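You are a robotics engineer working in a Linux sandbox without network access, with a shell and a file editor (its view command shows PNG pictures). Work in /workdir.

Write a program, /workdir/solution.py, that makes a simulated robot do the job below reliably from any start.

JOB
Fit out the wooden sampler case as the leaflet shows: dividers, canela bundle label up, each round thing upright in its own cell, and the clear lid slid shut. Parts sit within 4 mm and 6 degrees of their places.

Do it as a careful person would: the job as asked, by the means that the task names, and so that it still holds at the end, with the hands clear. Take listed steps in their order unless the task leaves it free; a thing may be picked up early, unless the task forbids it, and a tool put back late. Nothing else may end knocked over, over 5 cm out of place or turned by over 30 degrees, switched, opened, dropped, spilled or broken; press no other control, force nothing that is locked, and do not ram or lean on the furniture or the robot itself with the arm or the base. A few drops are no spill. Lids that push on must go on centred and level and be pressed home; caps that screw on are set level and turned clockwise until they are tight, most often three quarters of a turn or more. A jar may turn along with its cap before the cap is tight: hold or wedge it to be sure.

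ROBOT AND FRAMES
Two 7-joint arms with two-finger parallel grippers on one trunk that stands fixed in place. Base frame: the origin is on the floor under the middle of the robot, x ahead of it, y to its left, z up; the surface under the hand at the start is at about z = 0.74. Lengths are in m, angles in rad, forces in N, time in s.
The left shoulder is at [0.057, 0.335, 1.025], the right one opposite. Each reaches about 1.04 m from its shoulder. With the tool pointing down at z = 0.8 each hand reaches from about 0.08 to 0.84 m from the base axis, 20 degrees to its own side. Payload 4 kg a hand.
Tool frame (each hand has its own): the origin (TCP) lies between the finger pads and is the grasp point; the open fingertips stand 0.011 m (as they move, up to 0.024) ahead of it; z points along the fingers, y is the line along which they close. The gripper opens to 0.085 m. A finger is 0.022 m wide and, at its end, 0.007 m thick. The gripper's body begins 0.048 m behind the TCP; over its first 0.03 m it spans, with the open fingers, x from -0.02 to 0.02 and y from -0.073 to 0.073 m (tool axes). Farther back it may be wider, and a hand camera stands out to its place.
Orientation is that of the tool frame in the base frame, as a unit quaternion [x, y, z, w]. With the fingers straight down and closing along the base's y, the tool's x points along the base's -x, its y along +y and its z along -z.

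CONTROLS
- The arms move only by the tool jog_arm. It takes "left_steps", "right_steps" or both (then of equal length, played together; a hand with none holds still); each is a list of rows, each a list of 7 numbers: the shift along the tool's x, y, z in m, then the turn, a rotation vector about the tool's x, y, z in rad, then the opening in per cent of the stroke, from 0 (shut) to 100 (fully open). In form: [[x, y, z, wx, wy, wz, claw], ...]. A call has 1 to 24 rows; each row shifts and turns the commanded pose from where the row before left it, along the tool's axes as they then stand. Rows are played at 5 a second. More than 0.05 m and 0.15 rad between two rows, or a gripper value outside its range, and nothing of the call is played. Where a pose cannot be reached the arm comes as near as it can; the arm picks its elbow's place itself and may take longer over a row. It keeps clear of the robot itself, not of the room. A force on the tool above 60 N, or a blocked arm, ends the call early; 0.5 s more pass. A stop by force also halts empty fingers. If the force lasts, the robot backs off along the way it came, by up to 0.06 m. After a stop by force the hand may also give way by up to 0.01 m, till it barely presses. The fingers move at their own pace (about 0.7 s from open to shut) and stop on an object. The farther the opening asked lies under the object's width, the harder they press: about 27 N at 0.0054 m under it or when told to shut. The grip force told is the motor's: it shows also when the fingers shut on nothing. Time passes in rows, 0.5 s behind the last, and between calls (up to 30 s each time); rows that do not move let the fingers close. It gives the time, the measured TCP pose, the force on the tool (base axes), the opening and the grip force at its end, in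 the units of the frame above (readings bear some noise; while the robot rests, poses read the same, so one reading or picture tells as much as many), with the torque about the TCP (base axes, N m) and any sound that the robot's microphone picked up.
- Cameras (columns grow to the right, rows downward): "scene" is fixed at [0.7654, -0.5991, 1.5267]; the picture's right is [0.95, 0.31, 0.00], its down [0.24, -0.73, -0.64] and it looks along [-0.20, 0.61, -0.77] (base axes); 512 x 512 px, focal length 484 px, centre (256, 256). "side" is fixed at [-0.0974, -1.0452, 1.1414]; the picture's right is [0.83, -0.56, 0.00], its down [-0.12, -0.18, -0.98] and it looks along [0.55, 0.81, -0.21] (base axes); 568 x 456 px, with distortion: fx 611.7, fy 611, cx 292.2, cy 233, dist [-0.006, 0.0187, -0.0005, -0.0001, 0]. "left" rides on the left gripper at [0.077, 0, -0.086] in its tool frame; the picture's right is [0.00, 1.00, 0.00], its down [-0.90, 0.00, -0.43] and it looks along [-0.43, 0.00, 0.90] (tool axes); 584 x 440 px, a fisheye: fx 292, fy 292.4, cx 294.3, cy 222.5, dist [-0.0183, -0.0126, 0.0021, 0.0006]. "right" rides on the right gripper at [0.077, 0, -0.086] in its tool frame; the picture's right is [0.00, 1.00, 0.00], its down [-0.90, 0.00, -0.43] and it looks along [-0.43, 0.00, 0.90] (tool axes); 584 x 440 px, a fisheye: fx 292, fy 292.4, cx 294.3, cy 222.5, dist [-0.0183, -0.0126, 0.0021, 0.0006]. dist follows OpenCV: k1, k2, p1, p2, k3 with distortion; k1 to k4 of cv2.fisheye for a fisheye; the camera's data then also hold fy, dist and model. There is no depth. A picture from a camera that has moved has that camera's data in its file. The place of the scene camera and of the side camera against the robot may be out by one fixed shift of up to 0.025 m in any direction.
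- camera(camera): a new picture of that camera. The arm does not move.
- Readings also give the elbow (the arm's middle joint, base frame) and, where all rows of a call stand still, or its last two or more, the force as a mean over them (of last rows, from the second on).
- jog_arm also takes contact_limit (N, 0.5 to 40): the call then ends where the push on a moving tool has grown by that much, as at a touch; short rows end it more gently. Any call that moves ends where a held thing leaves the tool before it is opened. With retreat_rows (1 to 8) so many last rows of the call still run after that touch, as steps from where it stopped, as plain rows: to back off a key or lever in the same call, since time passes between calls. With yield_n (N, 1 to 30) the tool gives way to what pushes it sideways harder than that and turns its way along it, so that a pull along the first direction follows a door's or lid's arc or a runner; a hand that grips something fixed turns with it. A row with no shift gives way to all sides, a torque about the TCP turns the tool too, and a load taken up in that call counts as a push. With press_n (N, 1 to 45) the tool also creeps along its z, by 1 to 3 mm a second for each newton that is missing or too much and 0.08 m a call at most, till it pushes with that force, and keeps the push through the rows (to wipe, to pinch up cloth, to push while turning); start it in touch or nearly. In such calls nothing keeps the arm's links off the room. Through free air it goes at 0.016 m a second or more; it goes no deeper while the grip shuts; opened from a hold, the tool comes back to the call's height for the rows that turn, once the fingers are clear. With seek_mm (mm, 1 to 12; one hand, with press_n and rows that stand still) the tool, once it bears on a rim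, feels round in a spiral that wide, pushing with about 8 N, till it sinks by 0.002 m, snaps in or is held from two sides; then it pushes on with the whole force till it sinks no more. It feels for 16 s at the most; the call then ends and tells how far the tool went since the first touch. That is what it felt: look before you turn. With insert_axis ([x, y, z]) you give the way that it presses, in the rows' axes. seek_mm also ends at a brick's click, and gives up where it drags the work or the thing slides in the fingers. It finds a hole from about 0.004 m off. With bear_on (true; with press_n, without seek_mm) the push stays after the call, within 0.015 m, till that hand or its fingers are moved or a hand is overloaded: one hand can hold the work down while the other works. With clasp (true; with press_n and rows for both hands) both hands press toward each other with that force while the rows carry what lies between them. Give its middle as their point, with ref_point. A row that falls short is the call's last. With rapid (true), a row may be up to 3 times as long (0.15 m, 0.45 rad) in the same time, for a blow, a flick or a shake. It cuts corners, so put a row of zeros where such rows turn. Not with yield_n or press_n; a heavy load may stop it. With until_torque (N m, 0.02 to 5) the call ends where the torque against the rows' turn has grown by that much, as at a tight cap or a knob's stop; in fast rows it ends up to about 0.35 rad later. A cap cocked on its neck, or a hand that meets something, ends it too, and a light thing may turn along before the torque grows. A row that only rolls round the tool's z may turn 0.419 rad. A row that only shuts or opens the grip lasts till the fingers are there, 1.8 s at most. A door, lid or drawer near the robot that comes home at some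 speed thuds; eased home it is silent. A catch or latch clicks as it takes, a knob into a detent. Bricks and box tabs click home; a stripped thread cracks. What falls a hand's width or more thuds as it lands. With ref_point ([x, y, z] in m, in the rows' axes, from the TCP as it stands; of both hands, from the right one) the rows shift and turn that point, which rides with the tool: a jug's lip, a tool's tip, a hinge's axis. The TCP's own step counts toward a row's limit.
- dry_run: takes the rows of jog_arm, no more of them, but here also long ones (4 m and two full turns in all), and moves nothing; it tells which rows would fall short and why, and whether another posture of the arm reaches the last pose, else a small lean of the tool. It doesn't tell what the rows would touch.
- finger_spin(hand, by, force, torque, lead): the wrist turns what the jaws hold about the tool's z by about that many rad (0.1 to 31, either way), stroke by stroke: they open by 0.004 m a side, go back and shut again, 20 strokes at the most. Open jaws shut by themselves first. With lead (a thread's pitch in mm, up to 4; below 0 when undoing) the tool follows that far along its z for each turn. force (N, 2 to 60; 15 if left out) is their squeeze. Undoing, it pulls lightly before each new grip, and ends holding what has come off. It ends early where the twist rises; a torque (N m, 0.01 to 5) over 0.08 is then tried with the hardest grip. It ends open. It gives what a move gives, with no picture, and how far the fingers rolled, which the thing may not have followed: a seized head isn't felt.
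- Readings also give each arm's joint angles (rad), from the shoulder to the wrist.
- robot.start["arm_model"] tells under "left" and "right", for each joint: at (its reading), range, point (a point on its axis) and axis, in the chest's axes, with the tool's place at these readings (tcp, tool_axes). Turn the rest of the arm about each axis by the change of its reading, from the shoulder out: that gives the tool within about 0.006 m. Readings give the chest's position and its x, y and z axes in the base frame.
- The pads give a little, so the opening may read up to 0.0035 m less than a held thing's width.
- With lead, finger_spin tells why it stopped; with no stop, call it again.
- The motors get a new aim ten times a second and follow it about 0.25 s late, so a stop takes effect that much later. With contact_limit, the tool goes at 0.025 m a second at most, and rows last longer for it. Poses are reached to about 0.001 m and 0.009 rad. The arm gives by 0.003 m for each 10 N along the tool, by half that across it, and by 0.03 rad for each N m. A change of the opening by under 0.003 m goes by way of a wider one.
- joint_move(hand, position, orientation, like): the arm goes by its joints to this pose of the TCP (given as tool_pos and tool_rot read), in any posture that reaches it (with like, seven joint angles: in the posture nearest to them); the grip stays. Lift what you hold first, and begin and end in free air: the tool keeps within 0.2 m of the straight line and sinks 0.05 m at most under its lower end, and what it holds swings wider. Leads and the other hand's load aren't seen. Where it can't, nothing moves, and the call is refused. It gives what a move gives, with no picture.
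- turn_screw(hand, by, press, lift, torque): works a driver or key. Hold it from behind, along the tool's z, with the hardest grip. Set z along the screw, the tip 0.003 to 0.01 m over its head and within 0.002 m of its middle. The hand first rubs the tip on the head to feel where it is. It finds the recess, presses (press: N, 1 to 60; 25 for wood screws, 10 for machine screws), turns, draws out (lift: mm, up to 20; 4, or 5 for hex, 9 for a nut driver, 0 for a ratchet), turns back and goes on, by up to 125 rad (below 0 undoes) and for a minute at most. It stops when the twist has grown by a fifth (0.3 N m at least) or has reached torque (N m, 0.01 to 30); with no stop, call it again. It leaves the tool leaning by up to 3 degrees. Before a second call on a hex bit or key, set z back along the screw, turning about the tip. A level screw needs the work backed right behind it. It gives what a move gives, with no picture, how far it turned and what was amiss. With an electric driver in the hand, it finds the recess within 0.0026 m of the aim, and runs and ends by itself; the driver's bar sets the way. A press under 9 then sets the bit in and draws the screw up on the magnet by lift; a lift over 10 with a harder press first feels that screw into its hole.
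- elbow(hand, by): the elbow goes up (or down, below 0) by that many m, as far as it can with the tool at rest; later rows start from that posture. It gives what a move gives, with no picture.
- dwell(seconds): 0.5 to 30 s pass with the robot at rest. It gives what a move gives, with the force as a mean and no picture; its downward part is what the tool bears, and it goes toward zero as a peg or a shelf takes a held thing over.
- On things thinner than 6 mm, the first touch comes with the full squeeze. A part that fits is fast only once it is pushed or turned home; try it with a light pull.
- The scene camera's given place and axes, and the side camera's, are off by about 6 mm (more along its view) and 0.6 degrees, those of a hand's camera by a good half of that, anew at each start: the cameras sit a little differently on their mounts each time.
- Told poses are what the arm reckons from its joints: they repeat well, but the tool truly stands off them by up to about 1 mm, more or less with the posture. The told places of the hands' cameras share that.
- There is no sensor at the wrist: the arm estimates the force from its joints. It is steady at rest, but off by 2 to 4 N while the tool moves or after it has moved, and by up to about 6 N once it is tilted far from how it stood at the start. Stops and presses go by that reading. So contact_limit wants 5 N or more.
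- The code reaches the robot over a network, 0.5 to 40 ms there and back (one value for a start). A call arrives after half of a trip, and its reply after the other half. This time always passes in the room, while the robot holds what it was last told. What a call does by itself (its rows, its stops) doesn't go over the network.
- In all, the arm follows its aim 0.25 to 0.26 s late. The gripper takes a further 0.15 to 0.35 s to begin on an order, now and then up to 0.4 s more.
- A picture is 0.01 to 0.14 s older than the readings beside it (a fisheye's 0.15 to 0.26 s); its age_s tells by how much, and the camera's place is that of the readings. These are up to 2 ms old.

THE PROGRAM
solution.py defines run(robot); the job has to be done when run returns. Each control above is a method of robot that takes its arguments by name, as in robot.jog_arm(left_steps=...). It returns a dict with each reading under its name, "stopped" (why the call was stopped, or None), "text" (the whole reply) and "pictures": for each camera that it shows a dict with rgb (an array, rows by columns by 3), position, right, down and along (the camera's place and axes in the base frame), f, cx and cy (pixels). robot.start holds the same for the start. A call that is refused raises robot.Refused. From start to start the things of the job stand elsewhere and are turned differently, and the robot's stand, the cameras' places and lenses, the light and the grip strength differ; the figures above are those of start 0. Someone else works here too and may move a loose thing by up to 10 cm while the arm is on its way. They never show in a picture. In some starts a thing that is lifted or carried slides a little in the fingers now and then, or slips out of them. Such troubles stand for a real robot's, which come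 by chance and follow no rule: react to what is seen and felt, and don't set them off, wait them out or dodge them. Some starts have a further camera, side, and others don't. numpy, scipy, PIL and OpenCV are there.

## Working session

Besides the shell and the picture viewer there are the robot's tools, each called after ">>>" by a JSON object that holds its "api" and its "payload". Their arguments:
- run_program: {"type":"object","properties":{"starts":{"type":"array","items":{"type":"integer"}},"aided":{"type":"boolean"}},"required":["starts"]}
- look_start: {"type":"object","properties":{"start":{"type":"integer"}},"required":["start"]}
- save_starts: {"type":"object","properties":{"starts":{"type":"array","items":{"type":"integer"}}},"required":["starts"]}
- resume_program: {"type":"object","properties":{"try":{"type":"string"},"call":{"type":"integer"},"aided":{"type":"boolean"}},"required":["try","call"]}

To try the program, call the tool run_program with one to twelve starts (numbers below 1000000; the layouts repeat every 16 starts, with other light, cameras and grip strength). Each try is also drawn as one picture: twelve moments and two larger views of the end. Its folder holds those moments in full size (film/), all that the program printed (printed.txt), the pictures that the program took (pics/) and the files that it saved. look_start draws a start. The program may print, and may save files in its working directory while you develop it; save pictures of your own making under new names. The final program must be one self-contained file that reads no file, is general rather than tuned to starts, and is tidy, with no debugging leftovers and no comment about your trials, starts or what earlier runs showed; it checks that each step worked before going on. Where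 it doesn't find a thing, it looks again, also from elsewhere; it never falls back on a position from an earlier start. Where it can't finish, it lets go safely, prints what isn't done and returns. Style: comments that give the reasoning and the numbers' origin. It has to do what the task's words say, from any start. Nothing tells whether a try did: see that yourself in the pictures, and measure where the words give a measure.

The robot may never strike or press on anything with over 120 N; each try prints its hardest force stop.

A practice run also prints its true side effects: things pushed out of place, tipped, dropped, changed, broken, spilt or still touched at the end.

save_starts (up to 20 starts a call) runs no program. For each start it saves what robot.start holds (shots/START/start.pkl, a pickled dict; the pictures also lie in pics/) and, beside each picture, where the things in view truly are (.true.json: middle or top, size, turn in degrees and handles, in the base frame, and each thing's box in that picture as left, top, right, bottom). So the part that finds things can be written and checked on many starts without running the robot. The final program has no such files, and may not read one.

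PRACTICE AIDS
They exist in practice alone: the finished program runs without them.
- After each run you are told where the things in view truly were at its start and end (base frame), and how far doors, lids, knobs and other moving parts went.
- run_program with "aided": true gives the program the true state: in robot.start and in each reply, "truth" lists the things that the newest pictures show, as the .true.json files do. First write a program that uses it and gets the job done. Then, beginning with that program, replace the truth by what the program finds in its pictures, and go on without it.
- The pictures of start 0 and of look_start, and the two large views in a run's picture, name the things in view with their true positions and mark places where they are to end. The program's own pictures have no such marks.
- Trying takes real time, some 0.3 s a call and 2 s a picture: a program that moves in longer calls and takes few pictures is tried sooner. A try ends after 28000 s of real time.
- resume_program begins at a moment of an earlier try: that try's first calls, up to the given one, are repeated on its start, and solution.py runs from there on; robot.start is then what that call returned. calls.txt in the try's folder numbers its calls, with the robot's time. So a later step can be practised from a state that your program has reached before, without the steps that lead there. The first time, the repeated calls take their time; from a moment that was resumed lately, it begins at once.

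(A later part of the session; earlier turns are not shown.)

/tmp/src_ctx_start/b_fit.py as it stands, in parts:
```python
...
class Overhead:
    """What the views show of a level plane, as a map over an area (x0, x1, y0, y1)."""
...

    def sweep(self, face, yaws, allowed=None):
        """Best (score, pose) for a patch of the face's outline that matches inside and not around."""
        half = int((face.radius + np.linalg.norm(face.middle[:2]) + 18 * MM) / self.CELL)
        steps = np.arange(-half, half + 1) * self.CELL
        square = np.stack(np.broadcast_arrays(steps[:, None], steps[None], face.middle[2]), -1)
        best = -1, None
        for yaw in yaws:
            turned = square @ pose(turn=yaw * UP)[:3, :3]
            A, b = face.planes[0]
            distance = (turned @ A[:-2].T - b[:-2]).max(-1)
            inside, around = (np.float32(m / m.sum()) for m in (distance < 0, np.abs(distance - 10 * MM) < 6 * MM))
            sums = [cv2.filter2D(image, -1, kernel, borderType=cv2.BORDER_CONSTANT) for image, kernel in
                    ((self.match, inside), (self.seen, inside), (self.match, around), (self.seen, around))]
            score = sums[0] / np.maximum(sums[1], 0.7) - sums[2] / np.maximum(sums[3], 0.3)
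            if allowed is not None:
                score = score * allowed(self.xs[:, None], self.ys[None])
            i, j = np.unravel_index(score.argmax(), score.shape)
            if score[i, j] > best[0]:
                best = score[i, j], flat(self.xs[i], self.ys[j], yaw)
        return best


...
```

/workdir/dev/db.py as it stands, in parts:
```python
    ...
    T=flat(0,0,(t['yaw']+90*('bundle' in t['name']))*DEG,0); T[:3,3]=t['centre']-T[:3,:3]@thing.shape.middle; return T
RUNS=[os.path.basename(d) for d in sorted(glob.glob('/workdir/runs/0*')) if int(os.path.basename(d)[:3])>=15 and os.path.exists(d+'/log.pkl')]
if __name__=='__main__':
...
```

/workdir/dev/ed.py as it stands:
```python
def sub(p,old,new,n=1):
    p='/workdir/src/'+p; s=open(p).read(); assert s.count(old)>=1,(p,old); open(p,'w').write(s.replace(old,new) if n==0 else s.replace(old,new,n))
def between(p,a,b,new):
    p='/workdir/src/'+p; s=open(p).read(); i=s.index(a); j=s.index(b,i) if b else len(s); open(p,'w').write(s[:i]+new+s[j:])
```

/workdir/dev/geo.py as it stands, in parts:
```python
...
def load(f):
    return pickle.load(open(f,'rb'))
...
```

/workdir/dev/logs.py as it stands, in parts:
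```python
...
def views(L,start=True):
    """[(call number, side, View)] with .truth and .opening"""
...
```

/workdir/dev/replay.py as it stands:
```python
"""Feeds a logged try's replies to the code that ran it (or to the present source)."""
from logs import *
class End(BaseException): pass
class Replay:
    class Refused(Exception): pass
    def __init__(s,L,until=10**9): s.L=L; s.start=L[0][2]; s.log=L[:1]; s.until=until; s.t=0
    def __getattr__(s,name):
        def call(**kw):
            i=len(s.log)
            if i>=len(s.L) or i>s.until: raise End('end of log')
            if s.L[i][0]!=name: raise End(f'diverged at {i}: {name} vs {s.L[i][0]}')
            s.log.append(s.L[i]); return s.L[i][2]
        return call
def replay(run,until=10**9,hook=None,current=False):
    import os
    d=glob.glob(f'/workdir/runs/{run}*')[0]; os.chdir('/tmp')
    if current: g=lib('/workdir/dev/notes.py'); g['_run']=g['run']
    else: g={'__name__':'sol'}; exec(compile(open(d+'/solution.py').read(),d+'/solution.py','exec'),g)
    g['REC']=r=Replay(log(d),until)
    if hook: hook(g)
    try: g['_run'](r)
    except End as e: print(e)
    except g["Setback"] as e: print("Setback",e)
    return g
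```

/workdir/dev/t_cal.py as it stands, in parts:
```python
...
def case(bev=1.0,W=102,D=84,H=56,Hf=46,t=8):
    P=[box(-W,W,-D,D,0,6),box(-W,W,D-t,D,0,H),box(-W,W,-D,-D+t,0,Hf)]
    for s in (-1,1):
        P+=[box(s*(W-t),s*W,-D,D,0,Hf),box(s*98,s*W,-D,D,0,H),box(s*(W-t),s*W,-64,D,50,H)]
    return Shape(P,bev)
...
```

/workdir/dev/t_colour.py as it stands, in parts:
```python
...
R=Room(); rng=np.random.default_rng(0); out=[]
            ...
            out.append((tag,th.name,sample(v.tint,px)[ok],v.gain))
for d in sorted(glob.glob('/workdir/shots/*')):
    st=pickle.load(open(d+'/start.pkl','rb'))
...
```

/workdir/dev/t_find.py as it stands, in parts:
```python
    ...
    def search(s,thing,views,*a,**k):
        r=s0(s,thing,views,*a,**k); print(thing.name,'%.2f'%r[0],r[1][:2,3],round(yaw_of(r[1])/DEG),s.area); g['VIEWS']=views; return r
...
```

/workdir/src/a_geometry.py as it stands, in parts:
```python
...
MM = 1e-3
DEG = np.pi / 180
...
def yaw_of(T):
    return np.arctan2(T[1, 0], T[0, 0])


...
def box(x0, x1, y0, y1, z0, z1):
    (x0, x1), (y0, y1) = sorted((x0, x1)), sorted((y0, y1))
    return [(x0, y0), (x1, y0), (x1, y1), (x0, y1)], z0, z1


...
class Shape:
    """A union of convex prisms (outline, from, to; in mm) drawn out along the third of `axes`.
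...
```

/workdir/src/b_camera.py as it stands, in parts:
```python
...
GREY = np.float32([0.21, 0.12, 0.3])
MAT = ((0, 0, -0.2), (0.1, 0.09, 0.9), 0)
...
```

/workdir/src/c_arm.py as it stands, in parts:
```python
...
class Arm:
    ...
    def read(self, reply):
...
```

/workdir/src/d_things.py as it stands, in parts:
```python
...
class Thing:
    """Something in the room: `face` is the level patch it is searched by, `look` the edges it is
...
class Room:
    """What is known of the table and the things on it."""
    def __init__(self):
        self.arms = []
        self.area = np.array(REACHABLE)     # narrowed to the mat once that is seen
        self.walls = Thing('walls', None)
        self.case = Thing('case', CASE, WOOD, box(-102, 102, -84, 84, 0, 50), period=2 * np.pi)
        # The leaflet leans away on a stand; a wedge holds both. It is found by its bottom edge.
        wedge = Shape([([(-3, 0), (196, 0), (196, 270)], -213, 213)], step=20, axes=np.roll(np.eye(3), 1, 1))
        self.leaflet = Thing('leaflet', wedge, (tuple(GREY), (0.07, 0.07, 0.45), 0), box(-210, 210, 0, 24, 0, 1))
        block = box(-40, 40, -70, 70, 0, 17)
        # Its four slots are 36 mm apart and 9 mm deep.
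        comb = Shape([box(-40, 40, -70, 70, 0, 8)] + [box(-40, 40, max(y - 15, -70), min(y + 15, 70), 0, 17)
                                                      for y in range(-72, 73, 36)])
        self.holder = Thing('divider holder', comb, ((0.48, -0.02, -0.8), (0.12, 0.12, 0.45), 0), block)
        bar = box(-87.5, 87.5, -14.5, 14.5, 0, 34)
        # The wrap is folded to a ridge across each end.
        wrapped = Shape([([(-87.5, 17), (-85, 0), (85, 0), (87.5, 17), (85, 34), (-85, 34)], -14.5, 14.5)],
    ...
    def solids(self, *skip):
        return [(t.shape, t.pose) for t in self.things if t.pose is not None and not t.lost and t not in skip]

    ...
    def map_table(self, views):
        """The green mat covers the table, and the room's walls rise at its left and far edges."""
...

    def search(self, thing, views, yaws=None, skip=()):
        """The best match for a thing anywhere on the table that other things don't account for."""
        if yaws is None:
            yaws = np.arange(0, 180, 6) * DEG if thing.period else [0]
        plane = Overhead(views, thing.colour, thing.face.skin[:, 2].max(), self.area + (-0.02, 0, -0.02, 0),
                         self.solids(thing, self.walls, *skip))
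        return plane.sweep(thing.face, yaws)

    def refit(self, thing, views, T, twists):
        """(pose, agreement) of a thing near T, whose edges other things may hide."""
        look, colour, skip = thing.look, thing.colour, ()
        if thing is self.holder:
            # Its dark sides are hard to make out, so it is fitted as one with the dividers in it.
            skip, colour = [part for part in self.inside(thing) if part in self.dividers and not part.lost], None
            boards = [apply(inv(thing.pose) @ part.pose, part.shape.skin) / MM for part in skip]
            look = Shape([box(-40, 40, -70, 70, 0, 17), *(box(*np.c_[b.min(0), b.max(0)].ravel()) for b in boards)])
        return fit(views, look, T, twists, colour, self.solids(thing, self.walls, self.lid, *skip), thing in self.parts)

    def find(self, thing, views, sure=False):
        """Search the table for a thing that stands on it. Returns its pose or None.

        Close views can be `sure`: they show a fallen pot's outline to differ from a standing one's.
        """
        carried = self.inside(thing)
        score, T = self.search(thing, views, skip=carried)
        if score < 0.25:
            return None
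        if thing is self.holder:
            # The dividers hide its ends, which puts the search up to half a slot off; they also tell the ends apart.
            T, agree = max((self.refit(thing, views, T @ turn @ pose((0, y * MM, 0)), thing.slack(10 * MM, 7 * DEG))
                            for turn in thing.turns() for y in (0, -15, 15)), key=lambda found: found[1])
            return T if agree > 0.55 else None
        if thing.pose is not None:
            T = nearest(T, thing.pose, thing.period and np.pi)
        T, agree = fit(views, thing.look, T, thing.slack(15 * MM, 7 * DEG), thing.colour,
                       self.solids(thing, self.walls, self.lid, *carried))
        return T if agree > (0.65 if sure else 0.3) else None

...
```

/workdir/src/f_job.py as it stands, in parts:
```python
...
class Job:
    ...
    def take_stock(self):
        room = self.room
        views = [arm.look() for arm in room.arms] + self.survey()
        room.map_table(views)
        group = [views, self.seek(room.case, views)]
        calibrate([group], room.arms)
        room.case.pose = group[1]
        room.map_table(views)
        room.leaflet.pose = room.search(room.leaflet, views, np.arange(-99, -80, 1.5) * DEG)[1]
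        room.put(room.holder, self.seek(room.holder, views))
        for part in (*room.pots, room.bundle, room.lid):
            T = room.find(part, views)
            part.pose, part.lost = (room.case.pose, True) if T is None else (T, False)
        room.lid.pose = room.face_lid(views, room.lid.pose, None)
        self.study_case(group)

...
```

View /tmp/m.png

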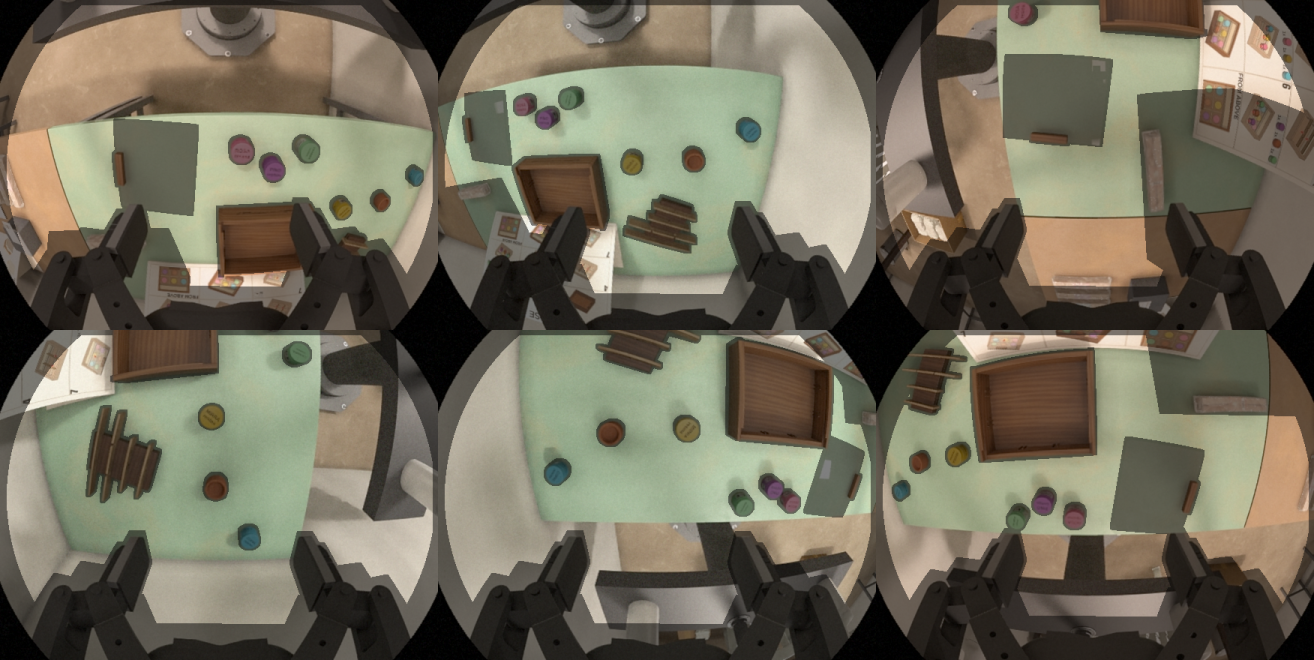

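```bash
cd /workdir/dev && cat > t_leaflet.py <<'EOF'
from db import *
import json
seen=set(); LEAF={}
for d in glob.glob('/workdir/shots/*'):
    for f in glob.glob(d+'/pics/*.true.json'):
        for t in json.load(open(f))['things']:
            if t['name']=='leaflet': LEAF[int(os.path.basename(d))%16]=t
print({k:(t['centre'][:2],t['yaw']) for k,t in LEAF.items()})
for d in sorted(glob.glob('/workdir/runs/0*'))[::-1]:
    n=int(d.split('start')[1])
    if n in seen or not os.path.exists(d+'/log.pkl') or int(os.path.basename(d)[:3])<7: continue
    L=log(d)[:26]; V=views(L,False)[:6]
    if len(V)<4: continue
    seen.add(n); R=Room(); R.map_table(V); R.case.pose=R.find(R.case,V); R.map_table(V)
    s0,T0=R.search(R.leaflet,V,np.arange(-99,-80,1.5)*DEG)
    plane=Overhead(V,MAT,0,R.area,R.solids(R.walls)); plane.match=plane.seen-plane.match
    line='%3d old %.2f %s %.0f'%(n,s0,T0[:2,3],yaw_of(T0)/DEG)
    for depth in (60,):
        s,T=plane.sweep(Shape([box(-210,210,0,depth,0,1)]),np.arange(-99,-80,1.5)*DEG); line+=' | %.2f %s %.0f'%(s,T[:2,3],yaw_of(T)/DEG)
        line+=' next %.2f'%plane.sweep(Shape([box(-210,210,0,depth,0,1)]),[-np.pi/2],lambda x,y:(x<T[0,3]-.06)|(np.abs(y-T[1,3])>.3))[0]
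    print(line,LEAF.get(n%16,{}).get('centre'),R.area)
EOF
python3 t_leaflet.py
```

```text
{3: ([0.768, 0.01], -90.0), 12: ([0.834, 0.013], -90.0), 10: ([0.884, 0.113], -90.0), 5: ([0.784, 0.013], -90.0), 14: ([0.784, 0.013], -90.0), 13: ([0.85, -0.034], -91.0), 4: ([0.817, 0.128], -92.0), 7: ([0.784, 0.013], -90.0), 2: ([0.884, 0.013], -90.0)}
 79 old 0.49 [0.79  0.061] -90 | 0.46 [0.789 0.06 ] -90 next 0.39 None [ 0.372  0.993 -0.441  0.567]
 77 old 0.33 [ 0.676 -0.38 ] -81 | 0.40 [ 0.663 -0.363] -81 next 0.36 [0.85, -0.034, 0.873] [ 0.375  0.996 -0.438  0.564]
 72 old 0.50 [0.838 0.064] -92 | 0.47 [0.84  0.066] -90 next 0.39 None [ 0.42   1.038 -0.435  0.561]
 70 old 0.39 [0.841 0.013] -90 | 0.36 [0.84  0.012] -90 next 0.27 None [ 0.426  1.044 -0.489  0.516]
 67 old 0.31 [0.67  0.007] -90 | 0.43 [0.669 0.009] -90 next 0.31 [0.768, 0.01, 0.873] [ 0.273  0.891 -0.486  0.513]
 66 old 0.29 [0.787 0.013] -90 | 0.35 [0.789 0.012] -88 next 0.22 [0.884, 0.013, 0.873] [ 0.372  0.987 -0.489  0.516]
 76 old 0.47 [0.739 0.01 ] -90 | 0.48 [0.741 0.012] -90 next 0.30 [0.834, 0.013, 0.873] [ 0.324  0.942 -0.483  0.513]
 64 old 0.38 [0.775 0.085] -88 | 0.48 [0.777 0.084] -88 next 0.23 None [ 0.375  0.993 -0.438  0.564]
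 71 old 0.41 [0.685 0.01 ] -90 | 0.46 [0.687 0.012] -90 next 0.27 [0.784, 0.013, 0.873] [ 0.276  0.891 -0.48   0.513]
 39 old 0.44 [0.688 0.013] -90 | 0.49 [0.69  0.012] -90 next 0.34 [0.784, 0.013, 0.873] [ 0.276  0.891 -0.48   0.513]
 36 old 0.46 [0.721 0.133] -92 | 0.48 [0.72  0.132] -92 next 0.26 [0.817, 0.128, 0.873] [ 0.324  0.939 -0.435  0.561]
 33 old 0.48 [0.775 0.118] -92 | 0.46 [0.777 0.114] -92 next 0.32 None [ 0.372  0.99  -0.39   0.615]
 60 old 0.43 [0.736 0.013] -92 | 0.45 [0.735 0.009] -90 next 0.31 [0.834, 0.013, 0.873] [ 0.327  0.939 -0.486  0.51 ]
 55 old 0.41 [0.685 0.01 ] -90 | 0.46 [0.687 0.012] -90 next 0.32 [0.784, 0.013, 0.873] [ 0.273  0.894 -0.489  0.513]
 54 old 0.39 [0.841 0.013] -88 | 0.41 [0.837 0.015] -90 next 0.32 None [ 0.429  1.038 -0.486  0.51 ]
 51 old 0.30 [ 0.625 -0.179] -90 | 0.46 [0.678 0.006] -90 next 0.36 [0.768, 0.01, 0.873] [ 0.27   0.9   -0.492  0.513]
 47 old 0.47 [0.787 0.061] -92 | 0.48 [0.786 0.06 ] -90 next 0.43 None [ 0.378  0.99  -0.438  0.564]
 46 old 0.32 [0.685 0.013] -90 | 0.40 [0.687 0.012] -90 next 0.31 [0.784, 0.013, 0.873] [ 0.279  0.894 -0.483  0.513]
 45 old 0.32 [ 0.757 -0.035] -92 | 0.39 [ 0.759 -0.036] -92 next 0.37 [0.85, -0.034, 0.873] [ 0.375  0.993 -0.432  0.561]
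 44 old 0.47 [0.739 0.01 ] -90 | 0.48 [0.741 0.009] -90 next 0.30 [0.834, 0.013, 0.873] [ 0.324  0.942 -0.483  0.51 ]
 43 old 0.32 [0.79  0.013] -92 | 0.36 [ 0.663 -0.399] -99 next 0.36 None [ 0.372  0.993 -0.486  0.516]
 42 old 0.51 [0.784 0.112] -90 | 0.49 [0.783 0.114] -90 next 0.37 [0.884, 0.113, 0.873] [ 0.375  0.99  -0.387  0.609]
 41 old 0.47 [0.721 0.04 ] -90 | 0.47 [0.723 0.039] -88 next 0.24 None [ 0.324  0.945 -0.435  0.567]
 40 old 0.50 [0.844 0.064] -93 | 0.49 [0.843 0.066] -93 next 0.43 None [ 0.42   1.038 -0.435  0.57 ]
 38 old 0.43 [0.838 0.013] -90 | 0.42 [0.837 0.012] -90 next 0.31 None [ 0.417  1.041 -0.486  0.51 ]
 37 old 0.42 [0.688 0.01 ] -90 | 0.47 [0.69  0.012] -90 next 0.31 [0.784, 0.013, 0.873] [ 0.273  0.9   -0.486  0.516]
 35 old 0.33 [0.256 0.424] -90 | 0.44 [0.669 0.012] -90 next 0.36 [0.768, 0.01, 0.873] [ 0.276  0.888 -0.483  0.51 ]
 34 old 0.32 [0.79 0.01] -90 | 0.37 [0.792 0.009] -90 next 0.21 [0.884, 0.013, 0.873] [ 0.372  0.996 -0.495  0.513]
 32 old 0.50 [0.769 0.085] -88 | 0.47 [0.771 0.084] -88 next 0.24 None [ 0.375  0.984 -0.435  0.561]
```

```bash
cd /workdir/dev && grep -n "allowed\|\.sweep(" ../src/*.py | cut -c1-150; cat > /tmp/e4.py <<'EOF'
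import sys; sys.path.insert(0,'/workdir/dev')
from ed import *
sub('b_fit.py','''    def sweep(self, face, yaws, allowed=None):
        """Best (score, pose) for a patch of the face's outline that matches inside and not around."""''','''    def sweep(self, face, yaws, back=np.inf):
        """Best (score, pose) for a patch of the face's outline that matches inside and not around.

        What lies farther back than `back` (along the face's y) is left out of account.
        """''')
sub('b_fit.py',"""            inside, around = (np.float32(m / m.sum()) for m in (distance < 0, np.abs(distance - 10 * MM) < 6 * MM))
""","""            ring = (np.abs(distance - 10 * MM) < 6 * MM) & (turned[..., 1] < back)
            inside, around = (np.float32(mask / mask.sum()) for mask in (distance < 0, ring))
""")
sub('b_fit.py',"""            if allowed is not None:
                score = score * allowed(self.xs[:, None], self.ys[None])
""","")
sub('d_things.py',"""        # The leaflet leans away on a stand; a wedge holds both. It is found by its bottom edge.""","""        # The leaflet leans away on a stand; a wedge holds both.""")
sub('d_things.py',"Thing('leaflet', wedge, (tuple(GREY), (0.07, 0.07, 0.45), 0), box(-210, 210, 0, 24, 0, 1))","Thing('leaflet', wedge, face=box(-210, 210, 0, 50, 0, 1))")
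between('d_things.py',"    def search(self","    def refit(self",'''    def find_leaflet(self, views):
        """White paper may be overexposed, so it is known by the mat that it hides behind its bottom edge."""
        plane = Overhead(views, MAT, 0, self.area, [(self.case.shape, self.case.pose)])
        plane.match = plane.seen - plane.match
        # It faces the robot, to be read.
        return plane.sweep(self.leaflet.face, np.arange(-111, -68, 1.5) * DEG, back=20 * MM)[1]

''')
sub('d_things.py',"""        score, T = self.search(thing, views, skip=carried)
""","""        plane = Overhead(views, thing.colour, thing.face.skin[:, 2].max(), self.area + (-0.02, 0, -0.02, 0),
                         self.solids(thing, self.walls, *carried))
        score, T = plane.sweep(thing.face, np.arange(0, 180, 6) * DEG if thing.period else [0])
""")
sub('f_job.py',"room.search(room.leaflet, views, np.arange(-99, -80, 1.5) * DEG)[1]","room.find_leaflet(views)")
EOF
python3 /tmp/e4.py; python3 - <<'EOF'
s=open('t_leaflet.py').read()
a=s.index("    s0,T0="); b=s.index("    print(line")
s=s[:a]+'''    sw=G['Overhead'].sweep; rec=[]
    def sweep(p,*a,**k):
        r=sw(p,*a,**k); x,y=r[1][:2,3]; m=p.match.copy()
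        p.match[(p.xs[:,None]>x-.02)&(np.abs(p.ys[None]-y)<.22)]=0; rec.append((r[0],sw(p,*a,**k)[0])); return r
    G['Overhead'].sweep=sweep; T=R.find_leaflet(V); G['Overhead'].sweep=sw
    line='%3d %.2f next %.2f %s %.0f'%(n,*rec[0],T[:2,3],yaw_of(T)/DEG)
'''+"    print(line,LEAF.get(n%16,{}).get('centre'))\n"
open('t_leaflet.py','w').write(s)
EOF
python3 t_leaflet.py | tail -29
```

```text
../src/b_fit.py:76:    def sweep(self, face, yaws, allowed=None):
../src/b_fit.py:90:            if allowed is not None:
../src/b_fit.py:91:                score = score * allowed(self.xs[:, None], self.ys[None])
../src/d_things.py:234:        return plane.sweep(thing.face, yaws)
{3: ([0.768, 0.01], -90.0), 12: ([0.834, 0.013], -90.0), 10: ([0.884, 0.113], -90.0), 5: ([0.784, 0.013], -90.0), 14: ([0.784, 0.013], -90.0), 13: ([0.85, -0.034], -91.0), 4: ([0.817, 0.128], -92.0), 7: ([0.784, 0.013], -90.0), 2: ([0.884, 0.013], -90.0)}
 79 0.87 next 0.47 [0.789 0.06 ] -90 None
 77 0.86 next 0.47 [ 0.756 -0.036] -90 [0.85, -0.034, 0.873]
 72 0.86 next 0.52 [0.837 0.063] -90 None
 70 0.84 next 0.41 [0.84  0.015] -90 None
 67 0.82 next 0.40 [0.669 0.009] -90 [0.768, 0.01, 0.873]
 66 0.84 next 0.31 [0.789 0.015] -88 [0.884, 0.013, 0.873]
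 76 0.90 next 0.50 [0.741 0.012] -90 [0.834, 0.013, 0.873]
 64 0.88 next 0.31 [0.774 0.084] -88 None
 71 0.86 next 0.30 [0.687 0.012] -90 [0.784, 0.013, 0.873]
 39 0.92 next 0.32 [0.69  0.012] -90 [0.784, 0.013, 0.873]
 36 0.89 next 0.35 [0.72  0.132] -92 [0.817, 0.128, 0.873]
 33 0.88 next 0.46 [0.777 0.12 ] -92 None
 60 0.88 next 0.50 [0.735 0.012] -90 [0.834, 0.013, 0.873]
 55 0.90 next 0.33 [0.687 0.009] -90 [0.784, 0.013, 0.873]
 54 0.87 next 0.45 [0.837 0.015] -90 None
 51 0.86 next 0.43 [0.678 0.003] -90 [0.768, 0.01, 0.873]
 47 0.87 next 0.47 [0.786 0.06 ] -90 NoneTraceback (most recent call last):
  File "/workdir/dev/t_leaflet.py", line 19, in <module>
    G['Overhead'].sweep=sweep; T=R.find_leaflet(V); G['Overhead'].sweep=sw
                                 ~~~~~~~~~~~~~~^^^
  File "/workdir/src/d_things.py", line 230, in find_leaflet
    plane = Overhead(views, MAT, 0, self.area, [(self.case.shape, self.case.pose)])
  File "/workdir/src/b_fit.py", line 71, in __init__
    w = sample(view.free(known), pixels) * np.clip(unit(view.eye - plane)[..., 2], 0, 1) ** 4
               ~~~~~~~~~^^^^^^^
  File "/workdir/src/b_camera.py", line 104, in free
    points = apply(T, part)
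  File "/workdir/src/a_geometry.py", line 48, in apply
    return np.asarray(points) @ T[:3, :3].T + T[:3, 3]
                                ~^^^^^^^^
TypeError: 'NoneType' object is not subscriptable
```

```bash
cd /workdir && wc -l src/* && cat src/a_geometry.py src/b_camera.py
```

```text
   162 src/a_geometry.py
   196 src/b_camera.py
   189 src/b_fit.py
   328 src/c_arm.py
   361 src/d_things.py
   312 src/e_plan.py
   628 src/f_job.py
  2176 total
import functools
import itertools

import cv2
import numpy as np
from scipy.optimize import least_squares
from scipy.spatial import ConvexHull
from scipy.spatial.transform import Rotation

MM = 1e-3
DEG = np.pi / 180
TABLE = 0.74                # height of the work surface, from the task
UP = np.array([0., 0., 1.])


# ---------------------------------------------------------------- poses (4 x 4 matrices)

def pose(position=(0, 0, 0), turn=(0, 0, 0)):
    T = np.eye(4)
    T[:3, :3] = cv2.Rodrigues(np.array(turn, float))[0]
    T[:3, 3] = position
    return T


def flat(x, y, yaw=0.0, z=TABLE):
    return pose((x, y, z), (0, 0, yaw))


def nudge(twist):
    return pose(twist[:3], twist[3:])


def stacked(turns, point, places):
    """An array of poses with these turns, which put a point of the thing at these places."""
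    poses = np.tile(np.eye(4), (len(places), 1, 1))
    poses[:, :3, :3], poses[:, :3, 3] = turns.as_matrix(), places - turns.apply(point)
    return poses


def inv(T):
    out = np.eye(4)
    out[:3, :3] = T[:3, :3].T
    out[:3, 3] = -T[:3, 3] @ T[:3, :3]
    return out


def apply(T, points):
    return np.asarray(points) @ T[:3, :3].T + T[:3, 3]


def turn_of(R):
    """Rotation vector of a rotation matrix; exact also for the tiniest turns."""
    sine = np.array([R[2, 1] - R[1, 2], R[0, 2] - R[2, 0], R[1, 0] - R[0, 1]]) / 2
    if np.trace(R[:3, :3]) > 2.9999:
        return sine
    return cv2.Rodrigues(np.ascontiguousarray(R[:3, :3]))[0].ravel()


def twist_of(T):
    return np.r_[T[:3, 3], turn_of(T)]


def yaw_of(T):
    return np.arctan2(T[1, 0], T[0, 0])


def wrap(angle, period=2 * np.pi):
    return (angle + period / 2) % period - period / 2


def unit(v):
    return v / np.maximum(np.linalg.norm(v, axis=-1, keepdims=True), 1e-12)


def lifted(T, height):
    return pose(height * UP) @ T


# ---------------------------------------------------------------- shapes

def box(x0, x1, y0, y1, z0, z1):
    (x0, x1), (y0, y1) = sorted((x0, x1)), sorted((y0, y1))
    return [(x0, y0), (x1, y0), (x1, y1), (x0, y1)], z0, z1


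def drum(radius, z0, z1, sides=28):
    angles = np.arange(sides) * 2 * np.pi / sides
    return np.c_[np.cos(angles), np.sin(angles)] * radius / np.cos(np.pi / sides), z0, z1


class Shape:
    """A union of convex prisms (outline, from, to; in mm) drawn out along the third of `axes`.

    One description serves three ends: clearance, lines of sight and the edges a camera sees.
    With `limbs`, the lines along a round side count as edges where they form the outline.
    """

    def __init__(self, prisms, bevel=0.0, step=4, least=1, axes=np.eye(3), limbs=False, trusted=lambda points: True):
        self.bevel = bevel * MM
        self.planes, self.parts, edges = [], [], []
        for outline, z0, z1 in prisms:
            skin = []
            corners = np.array(outline, float)
            ahead = np.roll(corners, -1, 0)
            if np.sum(corners[:, 0] * ahead[:, 1] - corners[:, 1] * ahead[:, 0]) < 0:
                corners = corners[::-1]
            corners = np.c_[corners, np.zeros(len(corners))]
            sides = np.roll(corners, -1, 0) - corners
            normals = unit(np.cross(sides, UP))
            self.planes.append((np.r_[normals, [UP, -UP]] @ axes,
                                np.r_[np.sum(normals * corners, 1), z1, -z0] * MM))
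            for i, (corner, side) in enumerate(zip(corners, sides)):
                lines = [(corner + z1 * UP, side, UP), (corner + z0 * UP, side, -UP)]
                if limbs or normals[i] @ normals[i - 1] < 0.7:
                    lines.append((corner + z0 * UP, (z1 - z0) * UP, normals[i - 1]))
                for origin, run, other in lines:
                    count = max(least, int(np.ceil(np.linalg.norm(run) / step)))
                    edges += [(origin + run * (k + 0.5) / count, normals[i], other) for k in range(count)]
                    skin += [origin + run * k / count for k in range(count)]
            self.parts.append(np.array(skin) @ axes * MM)
        points, first, second = np.array(edges).transpose(1, 0, 2) @ axes
        # An edge counts only where it can be trusted to show, and not where two prisms meet.
        real = np.ones(len(points), bool) & trusted(points)
        points = points * MM
        for a, b in ((first, second), (second, first)):
            for along in (-1, 1):
                real &= self.distance(points + 0.1 * MM * (a + along * b)) > 0
        self.edges = points[real], first[real], second[real]
        self.skin = np.concatenate(self.parts)
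        self.middle = (self.skin.min(0) + self.skin.max(0)) / 2
        self.radius = np.linalg.norm(self.skin - self.middle, axis=1).max()

    def facets(self, count=120):
        """Points spread evenly over a convex shape's surface, and their outward normals."""
        hull = ConvexHull(self.skin)
        corners = self.skin[hull.simplices]
        areas = np.linalg.norm(np.cross(corners[:, 1] - corners[:, 0], corners[:, 2] - corners[:, 0]), axis=1)
        k = np.searchsorted(np.cumsum(areas), (np.arange(count) + 0.5) / count * areas.sum())
        shares = np.random.default_rng(0).dirichlet((1, 1, 1), count)
        return np.einsum('ij,ijk->ik', shares, corners[k]), hull.equations[k, :3]

    def distance(self, points):
        """Distance from the surface (below 0 inside); near corners it errs on the safe side."""
        return np.min([(points @ A.T - b).max(-1) for A, b in self.planes], 0)

    def depth(self, point, direction):
        """How far it is from a point inside a single prism to its surface."""
        A, b = self.planes[0]
        return np.min((b - A @ point) / np.maximum(A @ direction, 1e-6))

    def blocks(self, eye, points, grow=0.0):
        """Whether the shape, grown by so much, stands between the eye and each point."""
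        rays = points - eye
        blocked = np.zeros(len(points), bool)
        for A, b in self.planes:
            rate = rays @ A.T
            rate[np.abs(rate) < 1e-12] = 1e-12
            t = (b + grow - A @ eye) / rate
            enter = np.where(rate < 0, t, 0).max(1)
            leave = np.where(rate > 0, t, 1).min(1)
            blocked |= enter < leave
        return blocked


# ---------------------------------------------------------------- pictures

# The hand camera in the tool frame, from the task: its axes are right, down and along.
CAMERA = np.eye(4)
CAMERA[:3] = np.c_[(0, 1, 0), (-0.9021, 0, -0.4315), (-0.4315, 0, 0.9021), (0.077, 0, -0.086)]
MAT_HUE = np.array([-0.19, -0.19])      # log(R/G) and log(B/G) of the green mat in white light
# A colour is (tint, spread, gloss). The tint is log(R/G), log(B/G) and log(G) less those of the mat,
# as measured on the things themselves; gloss is how far toward white a highlight may pale it.
GREY = np.float32([0.21, 0.12, 0.3])
MAT = ((0, 0, -0.2), (0.1, 0.09, 0.9), 0)
WOOD = ((0.62, -0.2, -0.6), (0.17, 0.2, 0.8), 0.2)
BLACK = ((0.1, 0.1, -1.9), (0.6, 0.6, 0.7), 0)


class View:
    """One fisheye picture of a hand camera, with the way from the base frame into it."""

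    def __init__(self, picture, tool, mount, gripper):
        self.tool, self.hand = tool, (gripper, tool)
        self.mount = mount          # shared with the arm, so a calibration reaches older views too
        self.matches = {}
        self.focal = np.array([picture['f'], picture['fy']])
        self.centre = np.array([picture['cx'], picture['cy']])
        self.dist = picture['dist']
        self.rgb = np.asarray(picture['rgb'], np.float32)
        # Colours are taken against the mat in the same picture, which cancels cast and exposure.
        log = np.log(cv2.GaussianBlur(self.rgb, (0, 0), 0.7) + 4)
        tint = np.dstack([log[..., 0] - log[..., 1], log[..., 2] - log[..., 1], log[..., 1]])
        some = tint[::3, ::3].reshape(-1, 3)
        some = some[some[:, 2] > np.log(45)]
        mat = np.r_[MAT_HUE, np.log(150)]
        for reach in (0.16, 0.12, 0.08):
            near = some[np.linalg.norm(some[:, :2] - mat[:2], axis=1) < reach]
            if len(near) > 50:
                mat = np.median(near, 0)
        self.tint = (tint - mat).astype(np.float32)
        self.gain = 150 / np.exp(mat[2])

    @property
    def pose(self):
        return self.tool @ CAMERA @ nudge(self.mount)

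    @property
    def eye(self):
        return self.pose[:3, 3]

    @property
    def pixels(self):
        return np.indices(self.rgb.shape[:2])[::-1].transpose(1, 2, 0)

    def bend(self, angle):
        k, square = self.dist, angle * angle
        return 1 + square * (k[0] + square * (k[1] + square * (k[2] + square * k[3])))

    def project(self, points):
        local = apply(inv(self.pose), points)
        side = np.maximum(np.hypot(local[..., 0], local[..., 1]), 1e-9)
        angle = np.minimum(np.arctan2(side, local[..., 2]), 1.5)
        return local[..., :2] * (angle * self.bend(angle) / side)[..., None] * self.focal + self.centre

    def on_plane(self, pixels, z):
        q = (pixels - self.centre) / self.focal
        angle = bent = np.maximum(np.linalg.norm(q, axis=-1, keepdims=True), 1e-9)
        for _ in range(6):
            angle = bent / self.bend(angle)
        rays = np.concatenate([q * np.sin(angle) / bent, np.cos(angle)], -1) @ self.pose[:3, :3].T
        return self.eye + rays * (z - self.eye[2]) / np.minimum(rays[..., 2:], -1e-3)

    def holds(self, pixels, border=4):
        """Whether pixels lie in the picture and inside the lens's image circle."""
        size = np.array(self.rgb.shape[1::-1])
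        return (np.all((pixels > border) & (pixels < size - 1 - border), -1)
                & (np.linalg.norm(pixels - self.centre, axis=-1) < size[0] / 2 - border))

    def likeness(self, colour):
        """Per pixel, 0 to 1, how well it matches a colour."""
        if colour not in self.matches:
            tint, spread, gloss = np.float32(colour[0]), np.float32(colour[1]), colour[2]
            off, paler = (self.tint - tint) / spread, (GREY - tint) / spread
            off -= np.clip(off @ paler / (paler @ paler + 1e-6), 0, gloss)[..., None] * paler
            self.matches[colour] = np.exp(-0.5 * np.sum(off * off, -1))
        return self.matches[colour]

    def owned(self, colour):
        """Per pixel, 0 to 1, whether it may belong to a thing of this colour, lit or in shade."""
        return np.minimum(2 * self.likeness((colour[0], (*colour[1][:2], 0.7), colour[2])), 1)

    def grain(self):
        """Per pixel: how much of an edge it is (0 to 1), and that times cos and sin of twice its direction."""
        smooth = cv2.GaussianBlur(np.log(self.rgb + 12), (0, 0), 0.8)
        gx, gy = (cv2.Sobel(smooth, -1, *order) / 8 for order in ((1, 0), (0, 1)))
        xx, yy, xy = (np.sum(a * b, 2) for a, b in ((gx, gx), (gy, gy), (gx, gy)))
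        slope = np.sqrt(xx + yy + 1e-9)
        return np.dstack([xx + yy, yy - xx, -2 * xy]) / (slope * (slope + 0.08))[..., None]

    def free(self, solids):
        """Mask of the pixels that show neither the hand nor any of the solids."""
        mask = self.holds(self.pixels).astype(np.uint8)
        for shape, T in [self.hand, *solids]:
            for part in shape.parts:
                points = apply(T, part)
                ahead = unit(points - self.eye) @ self.pose[:3, 2] > 0.1
                if ahead.sum() > 2:
                    cv2.fillConvexPoly(mask, cv2.convexHull(np.int32(self.project(points[ahead]))), 0)
        return cv2.erode(mask, np.ones((5, 5))).astype(np.float32)


def sample(image, pixels):
    """The image at an array of pixels; OpenCV wants them as a sheet of moderate size."""
    count = pixels[..., 0].size
    sheet = np.resize(pixels.astype(np.float32), (count // 256 + 1, 256, 2))
    values = cv2.remap(image, sheet, None, cv2.INTER_LINEAR, borderMode=cv2.BORDER_REPLICATE)
    return values.reshape(-1, *image.shape[2:])[:count].reshape(pixels.shape[:-1] + image.shape[2:])


def hidden(eye, points, solids, grow):
    """Whether any of the (shape, pose) solids covers each point."""
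    out = np.zeros(len(points), bool)
    for shape, T in solids:
        back = inv(T)
        out |= shape.blocks(apply(back, eye), apply(back, points), grow)
    return out


class Outline:
    """The edges that a shape at a pose shows in a view, and what the picture holds across each."""

    PITCH = 0.5     # px between the samples of a profile

    def __init__(self, view, shape, T, covers=(), reach=4, colour=None):
        self.view = view
        eye = apply(inv(T), view.eye)
        points, first, second = shape.edges
        sight = unit(eye - points)
        facing = np.c_[np.sum(sight * first, 1), np.sum(sight * second, 1)]
        along = unit(np.cross(first, second))
        across = unit(np.cross(along, sight))
        across *= np.sign(np.sum(across * (first + second), 1))[:, None]
        rim = facing.min(1) < 0.02       # a face seen this flatly is no wider than a line
        # A rounded edge shows its outline where the line of sight grazes it, a crease at its middle.
        core = points - shape.bevel * (first + second) / (1 + np.sum(first * second, 1))[:, None]
        shown = core + shape.bevel * np.where(rim[:, None], across, unit(first + second))
        pixels = view.project(apply(T, shown))
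        keep = (facing.max(1) > 0.02) & view.holds(pixels) & (rim | (np.sum(first * second, 1) < 0.7))
        keep[keep] = ~shape.blocks(eye, points[keep] + 0.2 * MM * (first + second)[keep])
        keep[keep] = ~hidden(view.eye, apply(T, (points + 3 * MM * sight)[keep]), covers, 1 * MM)
        self.points, self.pixels, across = shown[keep], pixels[keep], across[keep]
        self.count = len(self.points)
        self.normals = np.zeros((0, 2))
        self.offsets = np.arange(-reach, reach + 0.1, self.PITCH)
        self.strength = self.response = np.zeros((0, len(self.offsets)))
        self.outer = np.zeros(0, bool)
        if not self.count:
            return
        tangents = unit(view.project(apply(T, self.points + along[keep] * MM)) - self.pixels)
        self.normals = tangents[:, ::-1] * (1, -1)
        outward = view.project(apply(T, self.points + across * MM)) - self.pixels
        self.normals *= np.sign(np.sum(self.normals * outward, 1))[:, None]
        beyond = self.points + across * 1.5 * MM
        self.outer = rim[keep] & ~shape.blocks(eye, eye + 3 * (beyond - eye))

        steps = np.arange(-reach - 2, reach + 2.1, self.PITCH)
        line = self.pixels[:, None] + steps[:, None] * self.normals[:, None]

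        def profile(image):
            return np.mean([sample(image, line + k * tangents[:, None]) for k in (-2, -1, 0, 1, 2)], 0)

        colours = profile(view.rgb) * view.gain
        self.strength = np.linalg.norm(colours[:, 6:-2] - colours[:, 2:-6], axis=2)
        self.response = self.strength / (self.strength + 25)
        if colour:
            like = profile(view.likeness(colour))
            fall = np.clip(like[:, :-8] - like[:, 8:], 0, 1)
            self.response[self.outer] *= 0.3 + 2 * fall[self.outer]

    def shift(self, T):
        """How far (px) each edge point moves across its edge when the shape stands at T."""
        return np.sum((self.view.project(apply(T, self.points)) - self.pixels) * self.normals, 1)

    def rates(self, T, twists):
        return np.array([self.shift(T @ nudge(t * 1e-2)) for t in twists]).T / 1e-2

    def found(self, within):
        """Offset (px) and weight of the picture's edge next to each expected one."""
        s = self.strength
        peak = (s[:, 1:-1] >= s[:, :-2]) & (s[:, 1:-1] > s[:, 2:])
        merit = peak * self.response[:, 1:-1] * np.exp(-0.5 * (self.offsets[1:-1] / within) ** 2)
        rows, k = np.arange(self.count), merit.argmax(1) + 1
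        before, at, after = s[rows, k - 1], s[rows, k], s[rows, k + 1]
        fine = 0.5 * (before - after) / np.minimum(before - 2 * at + after, -1e-6)
        offset = self.offsets[k] + self.PITCH * np.clip(fine, -0.5, 0.5)
        weight = np.clip((at - 6) / 25, 0, 1) * (merit.max(1) > 0.02)
        return offset, weight
```

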